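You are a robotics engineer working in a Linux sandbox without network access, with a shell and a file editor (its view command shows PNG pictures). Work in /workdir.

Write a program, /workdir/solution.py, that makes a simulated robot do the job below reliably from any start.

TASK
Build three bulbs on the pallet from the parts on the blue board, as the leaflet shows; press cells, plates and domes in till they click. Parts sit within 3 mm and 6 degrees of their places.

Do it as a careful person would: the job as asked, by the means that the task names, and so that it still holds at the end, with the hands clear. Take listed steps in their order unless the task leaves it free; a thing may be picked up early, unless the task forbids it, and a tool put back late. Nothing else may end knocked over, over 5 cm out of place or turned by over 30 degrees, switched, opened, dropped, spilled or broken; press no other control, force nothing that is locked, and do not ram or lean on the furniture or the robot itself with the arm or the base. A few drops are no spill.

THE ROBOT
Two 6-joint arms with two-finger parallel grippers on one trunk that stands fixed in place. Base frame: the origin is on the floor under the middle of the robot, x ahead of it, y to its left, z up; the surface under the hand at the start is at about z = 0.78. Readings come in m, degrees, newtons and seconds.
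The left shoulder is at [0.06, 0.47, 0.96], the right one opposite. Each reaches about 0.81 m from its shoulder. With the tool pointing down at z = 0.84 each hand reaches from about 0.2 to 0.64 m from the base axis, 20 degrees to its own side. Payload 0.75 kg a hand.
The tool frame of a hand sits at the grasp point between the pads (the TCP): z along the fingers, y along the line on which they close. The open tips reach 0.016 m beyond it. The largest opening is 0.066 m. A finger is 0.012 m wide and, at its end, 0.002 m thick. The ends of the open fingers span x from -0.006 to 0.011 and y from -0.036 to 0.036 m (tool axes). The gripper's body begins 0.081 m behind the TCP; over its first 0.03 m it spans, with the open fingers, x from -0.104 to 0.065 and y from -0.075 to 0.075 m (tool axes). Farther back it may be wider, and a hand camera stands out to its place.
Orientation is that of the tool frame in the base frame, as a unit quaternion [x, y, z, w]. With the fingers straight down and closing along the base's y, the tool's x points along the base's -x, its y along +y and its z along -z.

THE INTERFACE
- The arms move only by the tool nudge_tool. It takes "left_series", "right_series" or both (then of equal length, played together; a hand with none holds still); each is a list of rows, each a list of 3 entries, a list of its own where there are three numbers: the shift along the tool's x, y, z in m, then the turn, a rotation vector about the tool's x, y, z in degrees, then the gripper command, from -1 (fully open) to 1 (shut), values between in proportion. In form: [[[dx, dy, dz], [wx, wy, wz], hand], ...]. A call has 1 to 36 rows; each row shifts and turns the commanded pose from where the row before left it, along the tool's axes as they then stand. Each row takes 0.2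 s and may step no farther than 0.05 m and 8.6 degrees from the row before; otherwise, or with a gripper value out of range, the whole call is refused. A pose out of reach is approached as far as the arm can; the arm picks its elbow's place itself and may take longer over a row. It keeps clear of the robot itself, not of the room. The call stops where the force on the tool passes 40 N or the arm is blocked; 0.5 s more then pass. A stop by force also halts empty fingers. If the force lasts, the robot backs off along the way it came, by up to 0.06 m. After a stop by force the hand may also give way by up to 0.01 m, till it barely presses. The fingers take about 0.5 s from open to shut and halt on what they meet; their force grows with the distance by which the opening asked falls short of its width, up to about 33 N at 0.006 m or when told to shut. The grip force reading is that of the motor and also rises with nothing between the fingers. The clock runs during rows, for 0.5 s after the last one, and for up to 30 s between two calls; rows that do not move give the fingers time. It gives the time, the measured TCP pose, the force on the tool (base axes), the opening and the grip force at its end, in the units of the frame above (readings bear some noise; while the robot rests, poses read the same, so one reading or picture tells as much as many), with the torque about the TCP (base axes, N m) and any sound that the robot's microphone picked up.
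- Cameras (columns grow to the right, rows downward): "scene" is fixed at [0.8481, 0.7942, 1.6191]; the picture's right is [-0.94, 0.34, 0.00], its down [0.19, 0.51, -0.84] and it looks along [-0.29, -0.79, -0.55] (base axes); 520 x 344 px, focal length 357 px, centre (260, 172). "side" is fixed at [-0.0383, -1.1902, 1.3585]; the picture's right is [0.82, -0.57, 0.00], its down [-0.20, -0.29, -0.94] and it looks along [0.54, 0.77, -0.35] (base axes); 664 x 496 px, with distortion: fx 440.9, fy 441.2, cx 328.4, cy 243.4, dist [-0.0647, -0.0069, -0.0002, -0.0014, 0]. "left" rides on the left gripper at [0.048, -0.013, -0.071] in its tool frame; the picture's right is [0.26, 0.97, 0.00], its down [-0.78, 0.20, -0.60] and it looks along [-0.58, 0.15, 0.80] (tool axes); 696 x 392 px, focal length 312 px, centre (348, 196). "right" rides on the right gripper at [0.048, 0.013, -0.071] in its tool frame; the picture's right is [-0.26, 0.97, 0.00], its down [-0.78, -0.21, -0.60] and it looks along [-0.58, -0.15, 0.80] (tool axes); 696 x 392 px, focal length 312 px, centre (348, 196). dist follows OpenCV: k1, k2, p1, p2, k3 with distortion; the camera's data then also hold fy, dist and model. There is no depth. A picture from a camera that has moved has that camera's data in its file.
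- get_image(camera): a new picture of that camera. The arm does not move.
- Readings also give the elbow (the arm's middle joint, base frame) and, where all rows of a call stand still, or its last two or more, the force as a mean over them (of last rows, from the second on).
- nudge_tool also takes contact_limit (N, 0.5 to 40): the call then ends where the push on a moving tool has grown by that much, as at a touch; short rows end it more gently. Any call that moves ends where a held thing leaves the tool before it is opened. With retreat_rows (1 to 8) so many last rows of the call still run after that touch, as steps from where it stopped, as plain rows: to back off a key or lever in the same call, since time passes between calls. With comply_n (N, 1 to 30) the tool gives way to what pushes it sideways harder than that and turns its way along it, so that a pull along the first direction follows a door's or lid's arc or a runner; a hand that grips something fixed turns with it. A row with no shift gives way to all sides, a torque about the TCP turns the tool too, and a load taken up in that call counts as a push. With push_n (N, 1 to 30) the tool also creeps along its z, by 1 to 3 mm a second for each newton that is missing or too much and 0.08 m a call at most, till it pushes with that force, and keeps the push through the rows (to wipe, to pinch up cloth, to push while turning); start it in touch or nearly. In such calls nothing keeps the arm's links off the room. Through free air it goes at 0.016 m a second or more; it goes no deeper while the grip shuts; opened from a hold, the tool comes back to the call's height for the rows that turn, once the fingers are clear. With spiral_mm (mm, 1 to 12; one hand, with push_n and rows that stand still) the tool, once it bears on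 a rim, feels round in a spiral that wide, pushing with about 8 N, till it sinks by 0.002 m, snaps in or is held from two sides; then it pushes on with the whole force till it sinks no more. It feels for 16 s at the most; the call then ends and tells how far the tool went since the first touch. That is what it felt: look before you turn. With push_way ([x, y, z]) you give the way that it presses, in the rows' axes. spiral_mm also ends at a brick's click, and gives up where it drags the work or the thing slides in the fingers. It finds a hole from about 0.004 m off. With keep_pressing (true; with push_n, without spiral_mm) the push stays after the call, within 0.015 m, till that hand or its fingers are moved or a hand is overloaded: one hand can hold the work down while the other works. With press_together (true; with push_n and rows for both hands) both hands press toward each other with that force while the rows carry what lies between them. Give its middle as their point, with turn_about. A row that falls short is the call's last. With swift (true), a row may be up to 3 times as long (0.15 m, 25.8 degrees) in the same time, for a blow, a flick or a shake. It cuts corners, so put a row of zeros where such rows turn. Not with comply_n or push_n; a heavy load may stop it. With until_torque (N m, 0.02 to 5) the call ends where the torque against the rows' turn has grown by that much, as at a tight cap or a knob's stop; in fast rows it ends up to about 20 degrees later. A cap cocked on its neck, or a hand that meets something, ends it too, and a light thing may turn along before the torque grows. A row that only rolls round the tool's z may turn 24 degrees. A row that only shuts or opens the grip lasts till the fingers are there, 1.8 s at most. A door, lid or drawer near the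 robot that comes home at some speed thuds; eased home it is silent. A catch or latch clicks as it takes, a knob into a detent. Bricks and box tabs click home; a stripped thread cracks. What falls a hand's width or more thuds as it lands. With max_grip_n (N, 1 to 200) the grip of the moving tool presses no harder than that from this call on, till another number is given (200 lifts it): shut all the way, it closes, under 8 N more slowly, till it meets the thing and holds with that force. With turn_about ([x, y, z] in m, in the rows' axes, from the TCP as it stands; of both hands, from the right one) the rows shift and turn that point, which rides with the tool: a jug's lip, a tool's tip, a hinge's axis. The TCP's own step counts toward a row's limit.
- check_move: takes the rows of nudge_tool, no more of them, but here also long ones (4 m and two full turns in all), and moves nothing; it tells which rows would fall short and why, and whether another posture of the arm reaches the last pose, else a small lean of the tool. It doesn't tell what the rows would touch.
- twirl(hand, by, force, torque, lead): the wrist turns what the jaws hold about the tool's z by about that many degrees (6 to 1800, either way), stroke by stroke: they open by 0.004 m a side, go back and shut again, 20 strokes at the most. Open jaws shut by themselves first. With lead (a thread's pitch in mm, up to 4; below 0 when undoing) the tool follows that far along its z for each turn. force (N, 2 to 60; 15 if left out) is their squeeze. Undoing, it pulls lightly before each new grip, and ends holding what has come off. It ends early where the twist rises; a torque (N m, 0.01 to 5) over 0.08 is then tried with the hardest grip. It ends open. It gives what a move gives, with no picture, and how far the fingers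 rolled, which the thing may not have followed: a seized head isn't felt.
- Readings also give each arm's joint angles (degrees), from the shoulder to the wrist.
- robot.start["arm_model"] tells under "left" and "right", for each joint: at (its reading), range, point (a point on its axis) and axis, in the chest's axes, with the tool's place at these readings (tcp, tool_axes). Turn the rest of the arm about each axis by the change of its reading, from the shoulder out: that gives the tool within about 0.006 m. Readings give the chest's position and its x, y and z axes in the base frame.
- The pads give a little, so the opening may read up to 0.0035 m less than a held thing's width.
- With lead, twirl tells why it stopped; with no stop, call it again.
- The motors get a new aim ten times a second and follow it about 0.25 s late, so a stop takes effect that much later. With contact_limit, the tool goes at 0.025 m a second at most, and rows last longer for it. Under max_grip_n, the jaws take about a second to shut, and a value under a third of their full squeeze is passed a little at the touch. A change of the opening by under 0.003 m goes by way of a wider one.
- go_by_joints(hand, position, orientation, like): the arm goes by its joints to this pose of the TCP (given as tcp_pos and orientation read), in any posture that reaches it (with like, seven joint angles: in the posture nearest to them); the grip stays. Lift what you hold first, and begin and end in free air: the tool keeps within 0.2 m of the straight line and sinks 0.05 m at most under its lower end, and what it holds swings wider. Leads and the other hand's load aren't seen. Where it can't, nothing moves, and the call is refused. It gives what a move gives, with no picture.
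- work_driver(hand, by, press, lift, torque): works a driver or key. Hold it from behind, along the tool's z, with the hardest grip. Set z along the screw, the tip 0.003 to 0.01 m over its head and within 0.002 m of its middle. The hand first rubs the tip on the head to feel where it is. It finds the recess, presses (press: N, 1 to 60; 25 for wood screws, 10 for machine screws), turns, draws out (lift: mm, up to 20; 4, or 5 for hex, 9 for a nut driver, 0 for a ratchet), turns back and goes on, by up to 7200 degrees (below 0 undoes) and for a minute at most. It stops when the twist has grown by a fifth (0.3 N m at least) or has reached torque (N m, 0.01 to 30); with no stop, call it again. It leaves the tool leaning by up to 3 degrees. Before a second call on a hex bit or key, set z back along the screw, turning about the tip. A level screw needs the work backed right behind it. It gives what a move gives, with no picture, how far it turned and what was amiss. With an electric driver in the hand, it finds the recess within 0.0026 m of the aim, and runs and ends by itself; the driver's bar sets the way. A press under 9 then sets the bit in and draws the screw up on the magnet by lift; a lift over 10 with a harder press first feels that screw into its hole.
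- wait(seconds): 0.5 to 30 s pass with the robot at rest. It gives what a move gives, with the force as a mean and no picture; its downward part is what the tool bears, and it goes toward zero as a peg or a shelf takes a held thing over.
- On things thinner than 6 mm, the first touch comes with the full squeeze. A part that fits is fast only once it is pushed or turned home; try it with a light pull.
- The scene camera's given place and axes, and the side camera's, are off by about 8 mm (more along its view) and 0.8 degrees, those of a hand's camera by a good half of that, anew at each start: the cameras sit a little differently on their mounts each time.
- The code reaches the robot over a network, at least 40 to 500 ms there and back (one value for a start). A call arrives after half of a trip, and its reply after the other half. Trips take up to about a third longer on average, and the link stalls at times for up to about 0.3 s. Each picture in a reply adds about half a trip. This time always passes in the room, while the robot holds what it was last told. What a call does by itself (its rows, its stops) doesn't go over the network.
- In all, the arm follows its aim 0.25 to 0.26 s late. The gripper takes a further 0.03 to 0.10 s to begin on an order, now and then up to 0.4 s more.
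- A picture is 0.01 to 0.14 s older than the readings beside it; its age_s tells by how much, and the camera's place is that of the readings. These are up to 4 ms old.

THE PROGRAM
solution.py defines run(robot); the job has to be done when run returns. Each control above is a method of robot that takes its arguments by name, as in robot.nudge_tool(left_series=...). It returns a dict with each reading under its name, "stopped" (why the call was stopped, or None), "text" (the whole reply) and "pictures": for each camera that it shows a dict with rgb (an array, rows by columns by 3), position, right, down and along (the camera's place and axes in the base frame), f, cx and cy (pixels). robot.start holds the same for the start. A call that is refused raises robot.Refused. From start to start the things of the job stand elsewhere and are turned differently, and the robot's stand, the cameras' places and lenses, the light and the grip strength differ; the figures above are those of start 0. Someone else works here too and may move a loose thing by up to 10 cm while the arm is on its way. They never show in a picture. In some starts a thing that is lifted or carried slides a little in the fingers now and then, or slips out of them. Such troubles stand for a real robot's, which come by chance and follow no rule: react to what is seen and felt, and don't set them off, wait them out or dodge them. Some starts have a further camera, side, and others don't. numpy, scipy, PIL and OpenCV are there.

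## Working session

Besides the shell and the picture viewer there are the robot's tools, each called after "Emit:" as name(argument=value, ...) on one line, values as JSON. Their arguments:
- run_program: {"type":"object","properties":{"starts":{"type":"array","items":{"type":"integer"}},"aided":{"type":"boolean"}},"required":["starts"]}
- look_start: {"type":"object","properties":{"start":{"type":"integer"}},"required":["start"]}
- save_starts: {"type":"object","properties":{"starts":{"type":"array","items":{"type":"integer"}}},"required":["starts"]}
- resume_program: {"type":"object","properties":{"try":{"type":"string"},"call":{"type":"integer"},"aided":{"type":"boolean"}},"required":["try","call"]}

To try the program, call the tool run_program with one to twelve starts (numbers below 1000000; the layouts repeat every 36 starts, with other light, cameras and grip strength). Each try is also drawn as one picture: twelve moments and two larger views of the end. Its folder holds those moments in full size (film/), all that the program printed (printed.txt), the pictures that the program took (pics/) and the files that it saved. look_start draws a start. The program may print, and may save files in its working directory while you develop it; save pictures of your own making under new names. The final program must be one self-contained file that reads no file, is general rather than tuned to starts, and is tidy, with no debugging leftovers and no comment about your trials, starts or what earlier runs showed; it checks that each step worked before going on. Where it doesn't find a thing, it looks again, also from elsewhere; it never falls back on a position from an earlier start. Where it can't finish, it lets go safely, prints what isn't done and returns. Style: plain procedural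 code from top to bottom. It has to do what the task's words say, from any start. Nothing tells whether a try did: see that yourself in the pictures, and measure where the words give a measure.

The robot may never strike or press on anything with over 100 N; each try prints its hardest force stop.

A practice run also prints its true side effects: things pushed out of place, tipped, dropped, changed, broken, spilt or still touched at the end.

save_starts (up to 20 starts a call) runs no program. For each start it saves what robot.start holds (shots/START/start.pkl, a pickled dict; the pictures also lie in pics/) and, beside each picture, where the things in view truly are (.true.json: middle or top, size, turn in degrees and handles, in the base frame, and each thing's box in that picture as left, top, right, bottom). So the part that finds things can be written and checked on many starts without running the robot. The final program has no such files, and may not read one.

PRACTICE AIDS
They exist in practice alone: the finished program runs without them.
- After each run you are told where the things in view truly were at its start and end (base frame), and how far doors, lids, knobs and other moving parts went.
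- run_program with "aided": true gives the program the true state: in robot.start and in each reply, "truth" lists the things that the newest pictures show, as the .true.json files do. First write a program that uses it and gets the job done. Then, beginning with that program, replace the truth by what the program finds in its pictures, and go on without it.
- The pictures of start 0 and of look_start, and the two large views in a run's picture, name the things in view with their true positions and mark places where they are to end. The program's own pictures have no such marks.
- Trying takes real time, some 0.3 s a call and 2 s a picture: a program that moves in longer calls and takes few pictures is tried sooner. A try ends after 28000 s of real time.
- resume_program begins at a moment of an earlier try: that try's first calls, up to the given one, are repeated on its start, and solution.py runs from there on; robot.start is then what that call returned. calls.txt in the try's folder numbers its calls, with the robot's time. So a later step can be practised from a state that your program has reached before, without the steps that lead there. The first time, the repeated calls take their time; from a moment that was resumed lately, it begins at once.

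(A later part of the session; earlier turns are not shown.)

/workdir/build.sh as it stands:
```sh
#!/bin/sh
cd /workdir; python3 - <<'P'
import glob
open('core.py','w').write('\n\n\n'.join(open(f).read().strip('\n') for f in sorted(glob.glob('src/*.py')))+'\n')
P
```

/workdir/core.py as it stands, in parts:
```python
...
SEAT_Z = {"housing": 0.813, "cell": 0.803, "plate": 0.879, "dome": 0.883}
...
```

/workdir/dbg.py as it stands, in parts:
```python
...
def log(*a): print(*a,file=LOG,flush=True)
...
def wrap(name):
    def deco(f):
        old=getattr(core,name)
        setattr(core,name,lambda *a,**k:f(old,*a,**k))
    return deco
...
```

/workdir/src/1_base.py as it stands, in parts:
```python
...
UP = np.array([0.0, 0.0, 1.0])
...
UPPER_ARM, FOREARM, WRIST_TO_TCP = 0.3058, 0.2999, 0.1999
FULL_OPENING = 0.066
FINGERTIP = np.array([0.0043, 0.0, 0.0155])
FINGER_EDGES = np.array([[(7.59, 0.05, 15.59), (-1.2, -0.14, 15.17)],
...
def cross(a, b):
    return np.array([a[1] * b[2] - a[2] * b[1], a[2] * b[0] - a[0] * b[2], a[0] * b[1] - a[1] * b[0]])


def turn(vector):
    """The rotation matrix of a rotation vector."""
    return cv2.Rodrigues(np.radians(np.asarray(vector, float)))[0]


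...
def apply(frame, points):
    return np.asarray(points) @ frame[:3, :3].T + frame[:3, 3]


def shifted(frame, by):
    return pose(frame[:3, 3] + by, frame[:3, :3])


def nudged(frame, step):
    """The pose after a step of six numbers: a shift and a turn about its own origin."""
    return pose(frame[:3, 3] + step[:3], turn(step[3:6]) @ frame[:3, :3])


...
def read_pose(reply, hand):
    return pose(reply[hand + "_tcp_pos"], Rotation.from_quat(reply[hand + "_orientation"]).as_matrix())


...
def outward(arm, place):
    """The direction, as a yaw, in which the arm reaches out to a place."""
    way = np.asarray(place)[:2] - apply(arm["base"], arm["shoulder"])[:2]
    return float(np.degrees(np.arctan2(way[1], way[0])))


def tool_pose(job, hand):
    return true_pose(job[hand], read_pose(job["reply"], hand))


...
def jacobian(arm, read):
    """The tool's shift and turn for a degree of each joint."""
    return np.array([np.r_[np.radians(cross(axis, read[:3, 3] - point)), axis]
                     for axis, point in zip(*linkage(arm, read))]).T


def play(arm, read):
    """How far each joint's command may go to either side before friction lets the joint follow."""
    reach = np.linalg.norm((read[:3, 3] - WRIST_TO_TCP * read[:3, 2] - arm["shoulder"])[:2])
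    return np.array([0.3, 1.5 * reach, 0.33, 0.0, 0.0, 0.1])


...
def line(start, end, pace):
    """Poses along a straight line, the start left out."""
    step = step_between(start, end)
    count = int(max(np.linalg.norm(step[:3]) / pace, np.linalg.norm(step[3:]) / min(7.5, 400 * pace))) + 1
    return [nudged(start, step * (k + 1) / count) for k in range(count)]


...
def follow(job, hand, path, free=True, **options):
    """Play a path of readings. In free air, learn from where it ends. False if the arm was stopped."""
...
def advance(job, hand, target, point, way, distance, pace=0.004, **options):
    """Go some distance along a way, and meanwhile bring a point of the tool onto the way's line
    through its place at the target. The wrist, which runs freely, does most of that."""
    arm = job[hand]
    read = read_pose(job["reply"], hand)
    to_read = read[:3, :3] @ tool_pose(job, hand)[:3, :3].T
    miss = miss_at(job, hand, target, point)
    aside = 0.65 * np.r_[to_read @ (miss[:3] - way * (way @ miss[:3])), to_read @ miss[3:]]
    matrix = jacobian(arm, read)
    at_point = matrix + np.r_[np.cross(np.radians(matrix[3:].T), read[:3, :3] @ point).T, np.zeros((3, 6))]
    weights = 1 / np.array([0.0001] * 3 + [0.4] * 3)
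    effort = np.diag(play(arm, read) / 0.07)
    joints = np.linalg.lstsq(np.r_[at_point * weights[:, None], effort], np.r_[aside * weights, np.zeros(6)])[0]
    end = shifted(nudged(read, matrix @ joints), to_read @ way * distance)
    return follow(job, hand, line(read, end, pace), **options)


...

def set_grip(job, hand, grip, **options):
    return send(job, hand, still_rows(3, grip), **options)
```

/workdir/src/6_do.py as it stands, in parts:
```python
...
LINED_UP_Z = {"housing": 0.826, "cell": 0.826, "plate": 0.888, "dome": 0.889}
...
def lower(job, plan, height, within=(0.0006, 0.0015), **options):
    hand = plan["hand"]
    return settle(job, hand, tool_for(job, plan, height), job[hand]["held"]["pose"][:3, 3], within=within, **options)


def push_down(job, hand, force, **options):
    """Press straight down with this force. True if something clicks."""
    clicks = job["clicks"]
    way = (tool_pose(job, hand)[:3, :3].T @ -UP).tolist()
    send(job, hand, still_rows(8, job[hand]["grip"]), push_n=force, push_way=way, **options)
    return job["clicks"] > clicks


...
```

```bash
cd /workdir; cat src/4_plan.py src/5_go.py
```

```text
# ---------------------------------------------------------------- keeping clear

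def box_points(low, high, step):
    """Points on the faces of a box."""
    grid = np.stack(np.meshgrid(*[np.linspace(a, b, int((b - a) / step) + 2) for a, b in zip(low, high)]), -1)
    return grid[((grid == low) | (grid == high)).any(-1)]


# The gripper in the tool's frame: its carriage, its two cameras and its wrist; and one finger.
GRIPPER_BODY = np.vstack([box_points((-0.03, -0.075, -0.1), (0.03, 0.075, -0.055), 0.02),
                          box_points((0.04, -0.035, -0.095), (0.065, 0.035, -0.065), 0.02),
                          box_points((-0.108, -0.03, -0.135), (-0.055, 0.03, -0.085), 0.02),
                          box_points((-0.035, -0.04, -0.24), (0.035, 0.04, -0.12), 0.035)])
FINGER = np.vstack([(1 - share) * corners[:4] + share * corners[4:] for share in np.linspace(0, 1, 7)
                    for corners in (FINGER_WEDGE, (FINGER_WEDGE + FINGER_WEDGE[[2, 3, 1, 0, 6, 7, 5, 4]]) / 2)])
# The table, the board, and what stands behind and beside the work: the belt's things, the press, the trays.
FURNITURE = [((-0.16, -9, 0), (9, 9, MAT_Z)),
             ((-BOARD_HALF[0], -BOARD_HALF[1], 0), (*BOARD_HALF, BOARD_Z)),
             ((0.23, -9, 0), (9, 9, 0.87)), ((0.29, -9, 0), (9, 9, 9)),
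             ((-0.16, -9, 0), (9, -0.57, 0.85)), ((-0.16, 0.62, 0), (9, 9, 0.87))]
# The slab that the robot's arms stand on, in the robot's frame.
SLAB = ((-9, -0.6, 0), (0.195, 0.6, 0.84))


def gripper_points(width):
    finger = FINGER + [0, width / 2, 0]
    return np.vstack([GRIPPER_BODY, finger, finger * [1, -1, 1]])


def gap_to_box(points, low, high):
    return np.maximum(np.array(low) - points, points - np.array(high)).max(-1)


def socket_top(job, socket):
    return apply(job["pallet"], SOCKETS[socket])


def gaps(job, points, skip=(), furniture=FURNITURE):
    """About how far each point is from the nearest thing, the parts to be skipped aside."""
    gap = np.min([gap_to_box(points, *box) for box in furniture] + [
        gap_to_box(apply(inverse(job["leaflet"]), points), (0, -LEAFLET_HALF, -0.1), (0.2, LEAFLET_HALF, 0.3)),
        gap_to_box(apply(inverse(job["left"]["base"]), points), *SLAB)], axis=0)
    low = points[..., 2] < 0.96
    spots = points[low]
    near = [gap[low], gap_to_box(apply(inverse(job["pallet"]), spots), (PALLET_X - PALLET_HALF[0], -PALLET_HALF[1], 0),
                                 (PALLET_X + PALLET_HALF[0], PALLET_HALF[1], PALLET_Z))]
    posts = HOLDERS + [(top[:2], SOCKET_RADII[0], top[2]) for top in apply(job["pallet"], SOCKETS)]
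    near += [np.maximum(np.hypot(spots[:, 0] - x, spots[:, 1] - y) - radius, spots[:, 2] - top)
             for (x, y), radius, top in posts]
    near += [gap_to_part(part, spots) for part in job["parts"] if not any(part is other for other in skip)]
    gap[low] = np.min(near, axis=0)
    return gap


def room_for(job, tools, width, skip=()):
    """For each pose of the tool, the room that is left beyond a margin that grows from the tips on."""
    points = gripper_points(width)
    margins = np.minimum(0.0015 + 0.08 * (FINGERTIP[2] - points[:, 2]), 0.012)
    return (gaps(job, np.array([apply(tool, points) for tool in tools]), skip) - margins).min(1)


# ---------------------------------------------------------------- ways to hold the parts

HOVER = 0.045


def make_grasp(kind, spot, depth, lean, width, grip, force, reads, cost=0.0):
    """Fingers that move along the part's y at a spot of it, lean about that line and reach so deep past
    it; their opening before, the grip that takes hold and its force, and what opening then reads."""
    axes = pointing(0, lean)
    tip = np.array(spot) + depth * axes[:, 2]
    return {"kind": kind, "tool": pose(tip - axes @ FINGERTIP, axes), "spot": np.array(spot), "lean": lean,
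            "width": width, "grip": grip, "force": force, "reads": reads, "cost": cost + (lean / 60) ** 2}


# A housing is held by fingers spread inside its mouth, or by its neck; a plate by its capacitor.
GRASPS = ([make_grasp("housing", (0.00033 * lean, 0, 0.057), 0, lean, 0.002, -1, 200, (0.03, 0.049))
           for lean in (-20, -10, 0, 10, 20, 30)]
          + [make_grasp("housing", (0, 0, 0.042), 0.002, lean, 0.064, 1, 20, (0.036, 0.056)) for lean in (65, 75, 90)]
          + [make_grasp("cell", (0, 0, 0.06), 0.003, lean, 0.036, 1, 200, (0.015, 0.027))
             for lean in (-75, -60, -45, -30, -15, 0, 15, 30, 45, 60, 75)]
          + [make_grasp("plate", (0, 0, 0.0088), 0.003, lean, 0.026, 1, 200, (0.007, 0.013))
             for lean in (-30, -15, 0, 15, 30, 45)]
          + [make_grasp("dome", DOME_CENTRE, -0.008, lean, FULL_OPENING, 1, 15, (0.052, 0.0652))
             for lean in (-30, -15, 0, 15, 30, 45)]
          + [make_grasp("press", (0, 0, 0.004 * abs(np.sin(np.radians(lean)))), 0, lean, 0, 1, 200, ())
             for lean in (-30, -15, 0, 15, 30, 42, 52)])


def backed_off(tool, distance=HOVER):
    return shifted(tool, -distance * tool[:3, 2])


def strain(arm, tool):
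    """What it costs the arm to work at a pose: it is least exact when stretched or near its limits."""
    length, twist, bend, roll = posture(arm, tool)
    if not reachable(arm, tool):
        return np.inf
    return sum(max(excess, 0) ** 2 for excess in (
        (length - 0.51) / 0.035, (0.25 - length) / 0.03, (abs(twist) - 40) / 40, (35 - bend) / 10, (bend - 108) / 8,
        (abs(roll) - 130) / 20, abs(roll) / 150, angle_between(tool[:3, 2], -UP) / 45))


def working_poses(job, part, skip):
    """For each hand and grasp, the cheapest pose of the tool at a part that can be reached,
    left again and is clear of everything: {(hand, number of the grasp): (cost, pose)}."""
    best = {}
    for number, grasp in enumerate(GRASPS):
        if grasp["kind"] != part["kind"]:
            continue
        options = []
        for spin in np.arange(0, 360, 15):
            tool = part["pose"] @ pose(rotation=turn([0, 0, spin])) @ grasp["tool"]
            awkward = 3 * np.sin(np.radians(spin)) ** 2 if part.get("sided") else 0
            for hand in HANDS if tool[2, 2] < -0.15 else ():
                cost = strain(job[hand], tool)
                if cost < np.inf and reachable(job[hand], shifted(tool, 0.03 * UP), stretch=0.597):
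                    options.append((cost + awkward + 6 * tool[2, 1] ** 2, hand, tool))
        if options:
            rooms = np.min([room_for(job, [backed_off(tool, back) for _, _, tool in options], grasp["width"], skip)
                            for back in (0, 0.02)], axis=0)
            for (cost, hand, tool), room in zip(options, rooms):
                cost += 4 * max(1 - room / 0.006, 0) ** 2
                if room > 0 and cost < best.get((hand, number), (np.inf,))[0]:
                    best[hand, number] = (cost, tool)
    return best


# ---------------------------------------------------------------- planning a move

# The height of each part's foot in a finished bulb.
SEAT_Z = {"housing": 0.813, "cell": 0.803, "plate": 0.879, "dome": 0.883}
RELAY_COST = 5.0


def bulb_parts(job, socket):
    return [part for part in job["parts"] if part.get("socket") == socket]


def seat(job, kind, socket):
    """Where a part belongs in one of the bulbs."""
    housings = [part for part in bulb_parts(job, socket) if part["kind"] == "housing" != kind]
    over = apply(housings[0]["pose"], (SEAT_Z[kind] - SEAT_Z["housing"]) * UP) if housings else socket_top(job, socket)
    return {"kind": kind, "pose": pose([*over[:2], SEAT_Z[kind]]), "socket": socket}


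def seat_poses(job, kind, socket):
    target = seat(job, kind, socket)
    if kind == "cell":
        target["pose"] = shifted(target["pose"], 0.015 * UP)
    poses = working_poses(job, target, bulb_parts(job, socket))
    return {key: value for key, value in poses.items() if kind != "cell" or -45 <= GRASPS[key[1]]["lean"] <= 60}


def cheapest(picks, puts):
    """The cheapest hand and grasp that serve both ends of a move."""
    moves = [{"cost": picks[key][0] + puts[key][0] + GRASPS[key[1]]["cost"], "hand": key[0],
              "grasp": GRASPS[key[1]], "pick": picks[key][1], "put": puts[key][1]} for key in picks if key in puts]
    return min(moves, key=lambda option: option["cost"], default={"cost": np.inf})


def free_spots(job, part):
    """Upright poses of a part on the bare board with room around, the roomiest in each stretch of it."""
    xs, ys = np.meshgrid(np.arange(-0.11, 0.111, 0.01), np.arange(-0.36, 0.361, 0.01))
    feet = np.stack([xs, ys, np.full_like(xs, BOARD_Z)], -1).reshape(-1, 3)
    body = surface(part["kind"], 12)
    feet = feet[on_board(feet, -SHAPES[part["kind"]]["corners"][0, 0] * 0.8 - 0.004)]
    rooms = gaps(job, feet[:, None] + body[::5], [part], furniture=[]).min(1)
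    spots = []
    for k in np.argsort(-rooms):
        if rooms[k] > 0.005 and all(np.linalg.norm(feet[k] - spot["pose"][:3, 3]) > 0.055 for spot in spots):
            spots.append({"kind": part["kind"], "pose": pose(feet[k]), "room": rooms[k]})
    return spots


def plan_relay(job, part, picks, puts):
    """The cheapest move to a free spot from which the part can go on to its seat."""
    best = {"cost": np.inf}
    for spot in free_spots(job, part):
        there = working_poses(job, spot, [part])
        first = cheapest(picks, there)
        cost = first["cost"] + cheapest(there, puts)["cost"] + 3 * max(1 - spot["room"] / 0.015, 0) + RELAY_COST
        if cost < best["cost"]:
            best = dict(first, cost=cost, target=spot)
    return best


def plan_move(job, parts, sockets):
    """The next move that brings one of these parts into or nearer to one of these sockets."""
    kind = parts[0]["kind"]
    picks = [working_poses(job, part, [part]) for part in parts]
    puts = [seat_poses(job, kind, socket) for socket in sockets]
    direct = [[cheapest(pick, put) for put in puts] for pick in picks]
    pairs = zip(*linear_sum_assignment([[min(option["cost"], 15) for option in row] for row in direct]))
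    for i, j in sorted(pairs, key=lambda pair: -min([cost for cost, _ in puts[pair[1]].values()], default=0)):
        best = dict(direct[i][j], target=seat(job, kind, sockets[j]))
        if best["cost"] > RELAY_COST + 4 and picks[i]:
            best = min(best, plan_relay(job, parts[i], picks[i], puts[j]), key=lambda option: option["cost"])
        if best["cost"] < np.inf:
            return dict(best, part=parts[i])
    return None
# ---------------------------------------------------------------- getting about

def within_reach(arm, read):
    """A reading itself, or else the same drawn in towards the shoulder."""
    span = wrist_state(arm, read)[:3]
    most = np.sqrt(0.597 ** 2 - span[2] ** 2)
    return shifted(read, unit(span * [1, 1, 0]) * min(most - np.hypot(*span[:2]), 0))


def crossing(arm, start, end):
    """Readings on the straight way between two, with the wrist's joints turning evenly."""
    first, last = wrist_state(arm, start), wrist_state(arm, end)
    count = int(max(np.linalg.norm(end[:3, 3] - start[:3, 3]) / 0.035, np.linalg.norm(last[3:] - first[3:]) / 7)) + 2
    return [within_reach(arm, pose(place, tool_axes(arm, state)))
            for place, state in zip(np.linspace(start[:3, 3], end[:3, 3], count), np.linspace(first, last, count))]


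def carried_points(job, hand):
    """Points on the gripper and on what it holds, in the tool's frame."""
    held = job[hand]["held"]
    load = apply(held["pose"], surface(held["kind"], 8)) if held else np.zeros((0, 3))
    return np.r_[gripper_points(max(opening(job, hand), (1 - job[hand]["grip"]) * FULL_OPENING / 2)), load]


def travel(job, hand, target):
    """Rise, cross over as low as is safe and come down to the target. False if the arm was stopped."""
    arm = job[hand]
    ends = read_pose(job["reply"], hand), pose_to_read(arm, target)
    points, options = carried_points(job, hand), []
    for height in np.arange(min(end[2, 3] for end in ends), 1.12, 0.015):
        path = crossing(arm, *[shifted(end, UP * max(height - end[2, 3], 0)) for end in ends])
        gap = gaps(job, np.array([apply(true_pose(arm, read), points) for read in path])).min()
        options.append((min(gap, 0.022) - 0.02 * height, path))
        if gap > 0.022:
            break
    path = max(options, key=lambda option: option[0])[1]
    return follow(job, hand, line(ends[0], path[0], 0.025) + path + path[-1:] + line(path[-1], ends[1], 0.018))


def park(job, hand):
    arm = job[hand]
    place = apply(arm["base"], arm["shoulder"] + [0.22, 0, 0.12])
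    if np.linalg.norm(tool_pose(job, hand)[:3, 3] - place) > 0.04:
        travel(job, hand, pose(place, pointing(outward(arm, place))))


def make_way_for(job, hand):
    park(job, HANDS[1 - HANDS.index(hand)])


# ---------------------------------------------------------------- looking

def viewing_pose(arm, target, distance, slant, yaw):
    """The tool's pose that shows the target just above the fingertips, seen at this slant."""
    axes = pointing(yaw, slant - 20)
    return pose(target - distance * pointing(yaw, slant)[:, 2] - axes @ arm["read_mount"][:3, 3], axes)


def survey_poses(job, hand, sense):
    """Poses from which a hand overlooks its share of the work area; with the other sense, different ones."""
    arm, poses = job[hand], []
    for k, y in enumerate((-0.4, -0.2, 0.0, 0.2, 0.4)):
        rows = [(-0.12, 0, (0, 10, 20), 15), (-0.03, 0.04, (12, 22, 32), -20), (0.09, 0, (22, 32, 40), 20)]
        for x, aside, slants, swing in rows[::(-1) ** k]:
            target = np.array([x, y + sense * aside, BOARD_Z])
            yaw = 0.6 * outward(arm, target) + sense * swing * (-1) ** k
            options = [viewing_pose(arm, target, 0.35 / np.cos(np.radians(slant)), slant, yaw) for slant in slants]
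            poses += [option for option in options if reachable(arm, option)][:1]
    return poses[::-1][:9] if hand == "left" else poses[:11]


def clear_of(view, parts):
    """The mask of the pixels that neither the fingers nor these parts hide."""
    hidden = np.zeros_like(view["free"])
    for part in parts:
        points = apply(part["pose"], surface(part["kind"]))
        if ((points - view["frame"][:3, 3]) @ view["frame"][:3, 2]).min() > 0.005:
            fill_hull(hidden, project(view, points))
    return view["free"] * (1 - cv2.dilate(hidden, np.ones((7, 7), np.uint8)))


def in_world(view, arm, held):
    return dict(held, pose=view["frame"] @ inverse(arm["mount"]) @ held["pose"])


def look(job, hand):
    """Take a picture with a hand's camera, and learn from the landmarks in it."""
    arm = job[hand]
    view = snapshot(job, hand)
    view["clear"] = clear_of(view, job["parts"] + ([in_world(view, arm, arm["held"])] if arm["held"] else []))
    allow_drift(arm, 0.0003, 0.03)
    view["fit"] = learn_errors(arm, [view], np.r_[BOARD_MARKS, pallet_marks(job["pallet"])], (6, 4, 2))
    add_colours(view, arm["board"])
    return view


def seated(job, kind=None):
    return [part for part in job["parts"] if "socket" in part and kind in (None, part["kind"])]


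def loose(job, kind):
    return [part for part in job["parts"] if "socket" not in part and part["kind"] == kind]


def take_stock(job, views):
    """Replace all that is known of the loose parts by what these pictures show."""
    wanted = {kind: 3 - len(seated(job, kind)) for kind in KINDS}
    found = find_parts(views, wanted, seated(job))
    job["parts"] = seated(job) + [part for kind in KINDS
                                  for part in [part for part in found if part["kind"] == kind][:wanted[kind]]]


def survey(job):
    """Look over the whole work area anew, from other places than the last time."""
    job["sense"] = -job["sense"]
    views = []
    for hand in HANDS:
        make_way_for(job, hand)
        set_grip(job, hand, -1.0)
        for target in survey_poses(job, hand, job["sense"]):
            travel(job, hand, target)
            views.append(look(job, hand))
    take_stock(job, views)


def set_up(robot):
    """Find the board, overlook it with both hands, calibrate them on it and find what is on it."""
    start = robot.start
    job = {"robot": robot, "reply": start, "clicks": 0, "sense": 1, "parts": [], "pallet": np.eye(4),
           "leaflet": leaflet_pose(0.15, 0, 0)}
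    views = [make_view(start["pictures"]["scene"], picture_pose(start["pictures"]["scene"]))]
    for hand in HANDS:
        job[hand] = new_arm(start, hand)
        view = make_view(start["pictures"][hand], picture_pose(start["pictures"][hand]))
        views.append(dict(view, free=free_of_fingers(view, job[hand]["mount"], opening(job, hand))))
    board, _ = find_board(views)
    for hand in HANDS:
        job[hand]["base"] = inverse(board)
    overview = []
    for hand in HANDS:
        make_way_for(job, hand)
        views = []
        for target in survey_poses(job, hand, job["sense"]):
            travel(job, hand, target)
            views.append(snapshot(job, hand))
        set_grip(job, hand, 0.0)
        views.append(snapshot(job, hand))
        set_grip(job, hand, -1.0)
        calibrate(job[hand], views)
        job[hand]["board"] = board_colour(views)
        for view in views:
            add_colours(view, job[hand]["board"])
        overview += views
    job["leaflet"] = find_leaflet(overview)
    take_stock(job, overview)
    return job
```

```bash
cd /workdir; cat src/6_do.py src/7_run.py dbg.py
```

```text
# ---------------------------------------------------------------- picking up

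def aligned(frame, onto):
    """The frame moved onto another's origin and axis, with as little spin as can be."""
    return pose(onto[:3, 3], turn_onto(frame[:3, 2], onto[:3, 2]) @ frame[:3, :3])


def forget(job, part):
    job["parts"] = [other for other in job["parts"] if other is not part]


def unhidden(job, view, hand):
    """The picture without what the hand's load hides."""
    held = job[hand]["held"]
    return dict(view, free=clear_of(view, [in_world(view, job[hand], held)])) if held else view


def refit(part, view):
    """Sharpen a part's pose with a new picture. False if it does not show the part there."""
    fits = [fit_part(part["kind"], part["pose"], [view], reaches, (0.004, 0.004, 0.003, 5, 5, 5))
            for reaches in ((16, 12, 8, 5, 3, 2, 2), (5, 3, 2, 2))]
    fit = max(fits, key=merit)
    if merit(fit) < 0.55:
        return False
    views = [view] + (part.get("views", [])[:5] if np.linalg.norm(middle(fit) - middle(part)) < 0.003 else [])
    part.update(level_on_pad(fit_part(part["kind"], fit["pose"], views, (3, 2, 2), (0.002, 0.002, 0.002, 3, 3, 3))),
                views=views)
    return True


def is_holding(job, hand):
    low, high = job[hand]["held"]["grasp"]["reads"]
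    return low < opening(job, hand) < high


def check_hold(job, hand, view):
    """Measure how the part sits in the fingers."""
    held = job[hand]["held"]
    guess = in_world(view, job[hand], held)["pose"]
    swing = 0.5 if held["kind"] == "dome" else 6
    fits = [fit_part(held["kind"], guess, [view], reaches, (0.003,) * 3 + (swing,) * 3, held["grasp"]["spot"])
            for reaches in ((24, 16, 10, 6, 4, 2, 2), (12, 8, 5, 3, 2, 2), (5, 3, 2, 2))]
    fit = held["fit"] = max(fits, key=merit)
    if merit(fit) > 0.4:
        held["pose"] = held["pose"] @ inverse(guess) @ fit["pose"]


def let_go(job, hand, width):
    """Open the fingers and draw them back."""
    job[hand]["held"] = None
    set_grip(job, hand, grip_for(width))
    tool = tool_pose(job, hand)
    clear = shifted(backed_off(tool, 0.01), 0.01 * UP)
    move(job, hand, clear, shifted(backed_off(clear, 0.025), 0.015 * UP), pace=0.008)


def pick_up(job, plan):
    """Look at the part once more, grip it and lift it. True if it is then in the hand."""
    hand, grasp, part = plan["hand"], plan["grasp"], plan["part"]
    job[hand]["grip"] = grip_for(grasp["width"])
    planned = plan["pick"] @ inverse(grasp["tool"])
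    if not travel(job, hand, backed_off(plan["pick"])) or not refit(part, look(job, hand)):
        forget(job, part)
        return False
    frame = aligned(planned, part["pose"])
    if np.linalg.norm(apply(frame, grasp["spot"]) - apply(planned, grasp["spot"])) > 0.008:
        return False
    tool = frame @ grasp["tool"]
    settle(job, hand, tool, way=tool[:3, 2], within=(0.001, 0.0013), tries=10)
    set_grip(job, hand, grasp["grip"], max_grip_n=grasp["force"])
    forget(job, part)
    tool = tool_pose(job, hand)
    job[hand]["held"] = {"kind": part["kind"], "pose": inverse(tool) @ frame, "grasp": grasp}
    if is_holding(job, hand) and move(job, hand, shifted(tool, 0.04 * UP), pace=0.007) and is_holding(job, hand):
        check_hold(job, hand, look(job, hand))
        return True
    let_go(job, hand, grasp["width"])
    return False


# ---------------------------------------------------------------- putting down

RIM_Z = SEAT_Z["housing"] + SHAPES["housing"]["height"]
# How high each part's foot is when it has just been lined up with its seat, and where it can be pressed.
LINED_UP_Z = {"housing": 0.826, "cell": 0.826, "plate": 0.888, "dome": 0.889}
PRESS_HEIGHT = {"cell": 0.073, "plate": 0.015, "dome": 0.04}


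def foot_height(job, hand):
    return (tool_pose(job, hand) @ job[hand]["held"]["pose"])[2, 3]


def tool_for(job, plan, height):
    """The tool's pose at which the held part is upright over its target, its foot at this height."""
    held = job[plan["hand"]]["held"]["pose"]
    return aligned(plan["put"] @ held, pose([*plan["target"]["pose"][:2, 3], height])) @ inverse(held)


def lower(job, plan, height, within=(0.0006, 0.0015), **options):
    hand = plan["hand"]
    return settle(job, hand, tool_for(job, plan, height), job[hand]["held"]["pose"][:3, 3], within=within, **options)


def push_down(job, hand, force, **options):
    """Press straight down with this force. True if something clicks."""
    clicks = job["clicks"]
    way = (tool_pose(job, hand)[:3, :3].T @ -UP).tolist()
    send(job, hand, still_rows(8, job[hand]["grip"]), push_n=force, push_way=way, **options)
    return job["clicks"] > clicks


def bring_over(job, plan):
    """Carry the part to just above its target, and measure both again there. False if it got lost."""
    hand, target = plan["hand"], plan["target"]
    kind, socket = target["kind"], target.get("socket")
    height = BOARD_Z if socket is None else SOCKETS[0][2] if kind == "housing" else RIM_Z
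    if not travel(job, hand, tool_for(job, plan, height + 0.02)) or not is_holding(job, hand):
        return False
    view = look(job, hand)
    check_hold(job, hand, view)
    if socket is not None:
        plan["target"] = seat(job, kind, socket)
    return True


def put_in(job, plan):
    """Lower the held part into its seat; press a plate or a dome till it clicks."""
    hand, kind = plan["hand"], plan["target"]["kind"]
    lower(job, plan, LINED_UP_Z[kind])
    if kind == "housing":
        lower(job, plan, SEAT_Z[kind] + 0.001, within=(0.002, 0.0015), stride=0.008, tries=4, free=False)
    elif kind == "cell":
        lower(job, plan, 0.811 + 0.0002 * abs(plan["grasp"]["lean"]), within=(0.002, 0.0015), stride=0.008, tries=4, free=False)
    else:
        clicks = job["clicks"]
        for force in (4, 7):
            if job["clicks"] > clicks or push_down(job, hand, force):
                break


def put_down(job, plan):
    """Put the held part at its target, let go and see where it has come to rest."""
    hand, target, grasp = plan["hand"], plan["target"], plan["grasp"]
    clicks = job["clicks"]
    if not bring_over(job, plan):
        return
    if "socket" in target:
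        put_in(job, plan)
    else:
        lower(job, plan, BOARD_Z + 0.004, within=(0.002, 0.002))
        lower(job, plan, BOARD_Z - 0.0005, within=(0.003, 0.001), tries=3, free=False)
    part = dict(plan["target"], pose=aligned(tool_pose(job, hand) @ job[hand]["held"]["pose"], plan["target"]["pose"]))
    let_go(job, hand, opening(job, hand) + 0.007 if target["kind"] == "cell" else grasp["width"])
    job["parts"].append(part)
    part["home"] = job["clicks"] > clicks or target["kind"] == "housing"
    ideal = part["pose"]
    if not refit(part, look(job, hand)) and "socket" not in part:
        forget(job, part)
    miss = step_between(ideal, aligned(ideal, part["pose"]))
    part["miss"] = miss


def press_home(job, part):
    """Press on a part's top with shut fingers till it clicks."""
    bulb = bulb_parts(job, part["socket"])
    top = shifted(seat(job, part["kind"], part["socket"])["pose"], (PRESS_HEIGHT[part["kind"]] + 0.006) * UP)
    (hand, number), (_, tool) = min(working_poses(job, {"kind": "press", "pose": top}, bulb).items(),
                                    key=lambda item: item[1][0] + GRASPS[item[0][1]]["cost"])
    make_way_for(job, hand)
    job[hand]["grip"] = 1.0
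    travel(job, hand, shifted(tool, 0.025 * UP))
    settle(job, hand, tool, within=(0.0015, 0.002), tries=6)
    part["home"] = push_down(job, hand, 6) or push_down(job, hand, 11)
    move(job, hand, shifted(tool, 0.03 * UP), pace=0.01)
# ---------------------------------------------------------------- the job

def next_plan(job, kind):
    sockets = [socket for socket in range(3) if all(part["socket"] != socket for part in seated(job, kind))]
    return plan_move(job, loose(job, kind), sockets) if loose(job, kind) else None


def step(job):
    """Do the next thing that is to be done. False if there is none."""
    for part in seated(job):
        if not part["home"]:
            press_home(job, part)
            return part["home"]
    kind = next((kind for kind in KINDS if len(seated(job, kind)) < 3), None)
    if kind is None:
        return False
    if len(job["parts"]) < 12:
        survey(job)
    plan = next_plan(job, kind)
    if plan is None:
        return False
    make_way_for(job, plan["hand"])
    if pick_up(job, plan):
        put_down(job, plan)
        job[plan["hand"]]["held"] = None
    return True


def run(robot):
    job = set_up(robot)
    for _ in range(30):
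        if not step(job):
            break
    for hand in HANDS:
        park(job, hand)
"""development harness: logs, checkpoints and truth comparison round core.py"""
import core,pickle,time,sys,os
from core import *
np.set_printoptions(precision=1,suppress=True,linewidth=170,floatmode='fixed')
NAMES={'white housing':'housing','wired cell':'cell','light plate':'plate','opal dome':'dome'}
LOG=open('log.txt','w')
def log(*a): print(*a,file=LOG,flush=True)
class Counted:
    def __init__(s,robot,n=0): s.r=robot;s.n=n;s.start=robot.start;s.truth=robot.start.get('truth');s.Refused=robot.Refused;s.pics=0;s.t=0
    def __getattr__(s,k):
        f=getattr(s.r,k)
        def g(**a):
            r=f(**a);s.n+=1;s.t=r.get('t',s.t)
            if k=='get_image': s.truth=r.get('truth');s.pics+=1
            if r.get('stopped') or r.get('heard'): log('      call',s.n,k,{q:v for q,v in a.items() if 'series' not in q and q!='push_way'},'stopped:',r.get('stopped'),'heard:',r.get('heard'))
            return r
        return g
S={}
def truth_of(job,part):
    T=job['robot'].truth
    if not T or 'b0' not in S: return ''
    m=middle(part) if part['kind']!='cell' else apply(part['pose'],UP*.037)
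    L=[t for t in T if NAMES.get(t['name'])==part['kind']]
    if not L: return 'no truth'
    t=min(L,key=lambda t:np.linalg.norm(np.array(t['centre'])-S['b0']-m))
    return 'err %s tilt %.1f/%d foot %.0f'%((m-(np.array(t['centre'])-S['b0']))*1000,tilt(part['pose']),t['tilt'],t['foot_top_z'][0]*1000)
def wrap(name):
    def deco(f):
        old=getattr(core,name)
        setattr(core,name,lambda *a,**k:f(old,*a,**k))
    return deco
def strip(o):
    if isinstance(o,dict): return {k:strip(v) for k,v in o.items() if k not in('robot','shares','white','blue','clear')} if 'rgb' not in o or 'frame' not in o else S.setdefault('vc',{}).setdefault(id(o),(o,{k:v for k,v in o.items() if k not in('shares','white','blue','clear')}))[1]
    if isinstance(o,list): return [strip(v) for v in o]
    return o
def checkpoint(job):
    n=job['robot'].n;j=strip({k:v for k,v in job.items() if k!='reply'});j['reply']={k:v for k,v in job['reply'].items() if k!='pictures'}
    pool=S.setdefault('pool',{})
    for p in j['parts']:
        ids=[]
        for v in p.get('views',[]):
            if 'file' not in v: v['file']=os.path.abspath('view_%d_%d.pkl'%(n,len(pool)));pool[v['file']]=1;pickle.dump(v,open(v['file'],'wb'))
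            ids.append(v['file'])
        p['views']=ids
    pickle.dump((j,S.get('b0')),open('ck_%d.pkl'%n,'wb'))
def load_ck(path):
    job,S['b0']=pickle.load(open(path,'rb'));cache={}
    for p in job['parts']:
        for f in p['views']:
            if f not in cache: cache[f]=v=pickle.load(open(f,'rb'));add_colours(v,job[v['hand']]['board'])
        p['views']=[cache[f] for f in p['views']]
    if S['b0'] is None: del S['b0']
    return job
@wrap('step')
def _(old,job):
    checkpoint(job);log('STEP call',job['robot'].n,'t %.0f'%job['robot'].t,'cpu %.0f'%time.process_time());S['job']=job
    return old(job)
@wrap('take_stock')
def _(old,job,views):
    old(job,views);S['job']=job
    log('stock',' | '.join('%s %s t%.0f m%.2f'%(p['kind'][0],(middle(p)[:2]*1000).round().astype(int),tilt(p['pose']),merit(p)) for p in job['parts'] if 'socket' not in p))
@wrap('pick_up')
def _(old,job,plan):
    g=plan['grasp'];t=plan['target']
    log('  PLAN',plan['hand'],g['kind'],'w%.0f lean %d cost %.1f'%(g['width']*1000,g['lean'],plan['cost']),'from',plan['part']['pose'][:3,3]*1000,'t%.0f'%tilt(plan['part']['pose']),'to',t.get('socket',t['pose'][:3,3]*1000),'wrist',np.array(posture(job[plan['hand']],plan['pick']))*[1000,1,1,1],np.array(posture(job[plan['hand']],plan['put']))*[1000,1,1,1])
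    r=old(job,plan);log('  picked',r);return r
@wrap('look')
def _(old,job,hand):
    e=tool_pose(job,hand);v=old(job,hand);S['last']=v
    log('    look pic',job['robot'].pics,'call',job['robot'].n,'marks',v.get('fit'),'shift',step_between(e,tool_pose(job,hand))[:3]*1000);return v
@wrap('refit')
def _(old,part,view,*a,**k):
    p=part['pose'];r=old(part,view,*a,**k)
    log('    refit',part['kind'],r,'merit %.2f'%(merit(part) if 'support' in part else 0),'moved',step_between(p,aligned(p,part['pose']))*[1000,1000,1000,1,1,1],'foot',part['pose'][:3,3]*1000,truth_of(S['job'],part));return r
@wrap('check_hold')
def _(old,job,hand,view):
    h=job[hand]['held'];p=in_world(view,job[hand],h)['pose'];r=old(job,hand,view);w=in_world(view,job[hand],h)
    log('    hold merit %.2f seen %d open %.1f'%(merit(h['fit']),h['fit']['seen'],opening(job,hand)*1000),'moved',step_between(p,aligned(p,w['pose']))*[1000,1000,1000,1,1,1],truth_of(job,w));return r
@wrap('settle')
def _(old,job,hand,target,point=FINGERTIP,**k):
    n=job['robot'].n;S['trace']=[miss_at(job,hand,target,point)];r=old(job,hand,target,point,**k)
    R=turn([0,0,outward(job[hand],target[:3,3])]);log('    trace',' '.join('%.1f,%.1f,%.1f'%tuple(m[:3]@R*1000) for m in S['trace']))
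    log('    settle',r,job['robot'].n-n,'calls miss',miss_at(job,hand,target,point)*[1000,1000,1000,1,1,1],'z %.1f'%(apply(tool_pose(job,hand),point)[2]*1000));return r
@wrap('advance')
def _(old,job,hand,target,point,*a,**k):
    r=old(job,hand,target,point,*a,**k);S.setdefault('trace',[]).append(miss_at(job,hand,target,point));return r
@wrap('push_down')
def _(old,job,hand,force,**k):
    a=tool_pose(job,hand);r=old(job,hand,force,**k);h=job[hand]['held'];pt=h['pose'][:3,3] if h else FINGERTIP
    log('    push',force,k,r,'went',(apply(tool_pose(job,hand),pt)-apply(a,pt))*1000,'z %.1f'%(apply(tool_pose(job,hand),pt)[2]*1000),'F',job['reply'][hand+'_ft_force']);return r
@wrap('set_grip')
def _(old,job,hand,grip,**k):
    r=old(job,hand,grip,**k)
    if k: log('    grip %.1f'%(opening(job,hand)*1000))
    return r
def summary(job):
    print('END',' '.join('%s%d'%(k[0],sum(bool(p.get('home')) for p in seated(job,k))) for k in KINDS),'calls',job['robot'].n,'t %.0f cpu %.0f'%(job['robot'].t,time.process_time()))
def run(robot,resume=None,steps=None):
    if steps:
        st=core.step;c=iter(range(99));core.step=lambda job:st(job) if next(c)<steps else checkpoint(job) or log('STOP call',job['robot'].n)
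    T=robot.start.get('truth')
    if T and not resume: S['b0']=np.array([t for t in T if t['name']=='blue kit board'][0]['centre'][:2]+[0])
    if resume:
        job=load_ck('/workdir/runs/%s/ck_%d.pkl'%resume);job['robot']=Counted(robot,resume[1]);S['job']=job
        core.set_up=lambda r:job
    try: core.run(Counted(robot))
    finally:
        if 'job' in S: summary(S['job'])
```

```bash
cd /workdir; python3 - <<'E'
import re
s=open('src/1_base.py').read()
s=s.replace('''def play(arm, read):''','''def jacobian_at(arm, read, point):
    """The same for a point of the tool."""
    matrix = jacobian(arm, read)
    return matrix + np.r_[np.cross(np.radians(matrix[3:].T), read[:3, :3] @ point).T, np.zeros((3, 6))]


def play(arm, read):''')
s=s.replace('''    matrix = jacobian(arm, read)
    at_point = matrix + np.r_[np.cross(np.radians(matrix[3:].T), read[:3, :3] @ point).T, np.zeros((3, 6))]
    weights = 1 / np.array([0.0001] * 3 + [0.4] * 3)
    effort = np.diag(play(arm, read) / 0.07)
    joints = np.linalg.lstsq(np.r_[at_point * weights[:, None], effort], np.r_[aside * weights, np.zeros(6)])[0]
    end = shifted(nudged(read, matrix @ joints), to_read @ way * distance)
''','''    weights = 1 / np.array([0.0001] * 3 + [0.4] * 3)
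    effort = np.diag(play(arm, read) / 0.07)
    joints = np.linalg.lstsq(np.r_[jacobian_at(arm, read, point) * weights[:, None], effort],
                             np.r_[aside * weights, np.zeros(6)], rcond=None)[0]
    end = shifted(nudged(read, jacobian(arm, read) @ joints), to_read @ way * distance)
''')
s=s.replace('''def set_grip(''','''def bear_down(job, hand, start, point, force):
    """Press a point of the tool straight down from where it was at the start, with about this force.
    The command leads each joint by as much as the joint gives, so the tool does not slide off."""
    arm, read = job[hand], read_pose(job["reply"], hand)
    torques = np.degrees(jacobian_at(arm, read, point)[:3].T @ (-force * UP))
    sunk = shifted(start, UP * (apply(read, point) - apply(start, point))[2])
    lead = jacobian(arm, read) @ np.degrees(torques / JOINT_STIFFNESS)
    return follow(job, hand, line(read, nudged(sunk, lead), 0.03) * 2, free=False)


def set_grip(''')
s=s.replace('''FULL_OPENING = 0.066
''','''JOINT_STIFFNESS = np.array([43, 265, 227, 10, 37, 10.4])
FULL_OPENING = 0.066
''')
s=s.replace("line(read, nudged(sunk, lead), 0.03) * 2","[nudged(sunk, lead)] * 2")
open('src/1_base.py','w').write(s)

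s=open('src/6_do.py').read()
a=s.index('def put_in');b=s.index('def put_down')
s=s[:a]+'''def press(job, hand, point):
    """Press a point of the tool down, harder and harder. True once something clicks."""
    clicks, start = job["clicks"], read_pose(job["reply"], hand)
    for force in (2, 4, 7, 10, 14, 18):
        if not bear_down(job, hand, start, point, force) or job["clicks"] > clicks:
            break
    return job["clicks"] > clicks


def put_in(job, plan):
    """Lower the held part into its seat; press a plate or a dome till it clicks."""
    hand, kind = plan["hand"], plan["target"]["kind"]
    if kind == "housing":
        lower(job, plan, LINED_UP_Z[kind], within=(0.0012, 0.002), tries=8)
        push_down(job, hand, 3, spiral_mm=4)
    elif kind == "cell":
        lower(job, plan, LINED_UP_Z[kind], within=(0.0015, 0.002), tries=10)
    else:
        lower(job, plan, LINED_UP_Z[kind], within=(0.0007, 0.0015))
        lower(job, plan, SEAT_Z[kind] + 0.001, within=(0.002, 0.0015), stride=0.006, tries=3, free=False)
        press(job, hand, job[hand]["held"]["pose"][:3, 3])


'''+s[b:]
s=s.replace('''    part["home"] = push_down(job, hand, 6) or push_down(job, hand, 11)
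''','''    advance(job, hand, tool, FINGERTIP, -UP, 0.004, free=False)
    part["home"] = press(job, hand, FINGERTIP)
''')
open('src/6_do.py','w').write(s)
s=open('dbg.py').read()
s=s.replace("@wrap('set_grip')","""@wrap('bear_down')
def _(old,job,hand,start,point,force):
    r=old(job,hand,start,point,force);R=turn([0,0,outward(job[hand],tool_pose(job,hand)[:3,3])])
    log('    bear',force,'went',(apply(read_pose(job['reply'],hand),point)-apply(start,point))@R*1000,'z %.1f'%(apply(tool_pose(job,hand),point)[2]*1000),'F',np.array(job['reply'][hand+'_ft_force'])@R);return r
@wrap('set_grip')""")
open('dbg.py','w').write(s)
E
./build.sh; cat > solution.py <<'E'
import sys
sys.path.insert(0,'/workdir')
import dbg
def run(robot): dbg.run(robot,('027_start0',144))
E
```

```text
(no output)
```

Emit:
resume_program(try="027_start0", call=144, aided=true)

```text
start 0: the program ran to its end; ended at 672 s after 279 calls; force stops 0; side effects: none; picture: runs/030_start0/film.png
truly, at the start (base frame, m): white housing middle [0.437, 0.06, 0.824], turned -90.0 degrees; white housing middle [0.55, 0.288, 0.816], turned -24.0 degrees; white housing middle [0.281, 0.158, 0.824], turned -33.0 degrees; wired cell middle [0.337, 0.035, 0.825], turned -16.0 degrees; light plate middle [0.273, -0.126, 0.795], turned 72.0 degrees; opal dome middle [0.437, -0.36, 0.815], turned -90.0 degrees; wired cell middle [0.285, 0.066, 0.825], turned -5.0 degrees; light plate middle [0.296, -0.277, 0.804], turned 16.0 degrees; opal dome middle [0.457, -0.531, 0.809], turned -35.0 degrees; wired cell middle [0.347, -0.08, 0.825], turned 59.0 degrees; light plate middle [0.305, -0.375, 0.804], turned 50.0 degrees; opal dome middle [0.293, -0.568, 0.8], turned 93.0 degrees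; bulb pallet middle [0.433, -0.15, 0.816], turned -90.0 degrees; blue kit board middle [0.375, -0.15, 0.796], turned -90.0 degrees; bulb leaflet middle [0.612, -0.159, 0.913], turned -91.0 degrees
truly, at the end (base frame, m): white housing middle [0.433, -0.246, 0.849], turned -134.0 degrees; white housing middle [0.432, -0.056, 0.849], turned -104.0 degrees; white housing middle [0.432, -0.151, 0.849], turned -90.0 degrees; wired cell middle [0.434, -0.151, 0.84], turned -8.0 degrees; light plate middle [0.432, -0.056, 0.886], turned 98.0 degrees; opal dome middle [0.432, -0.151, 0.903], turned -106.0 degrees; wired cell middle [0.433, -0.055, 0.84], turned 43.0 degrees; light plate middle [0.432, -0.151, 0.886], turned 17.0 degrees; opal dome middle [0.432, -0.056, 0.903], turned 80.0 degrees; wired cell middle [0.434, -0.246, 0.84], turned 34.0 degrees; light plate middle [0.433, -0.246, 0.886], turned 67.0 degrees; opal dome middle [0.433, -0.246, 0.903], turned 140.0 degrees; battery middle [0.288, -0.78, 0.793], turned -4.0 degrees; green press button middle [0.646, -0.491, 0.857], slid to -0.0 (shut 0.0, open 0.005); driver board middle [0.362, -0.782, 0.786], turned to -0.0 degrees (shut 0.0, open 170.0); driver board middle [0.309, -0.8, 0.786], turned to -0.0 degrees (shut 0.0, open 170.0)
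truly, parts that move: green press button slides from 0 (shut) to 5 (open) mm: -0 at the start, -0 to -0 on the way, -0 at the end; battery lead turns from 0 (shut) to 110 (open) degrees: 0 at the start, 0 to 0 on the way, 0 at the end; battery lead turns from 0 (shut) to 110 (open) degrees: -0 at the start, -0 to -0 on the way, -0 at the end; battery lead turns from 0 (shut) to 110 (open) degrees: 0 at the start, 0 to 0 on the way, -0 at the end; driver board turns from 0 (shut) to 170 (open) degrees: -0 at the start, -0 to -0 on the way, -0 at the end; driver board turns from 0 (shut) to 170 (open) degrees: -0 at the start, -0 to -0 on the way, -0 at the end
END h3 c3 p3 d3 calls 423 t 672 cpu 15
```

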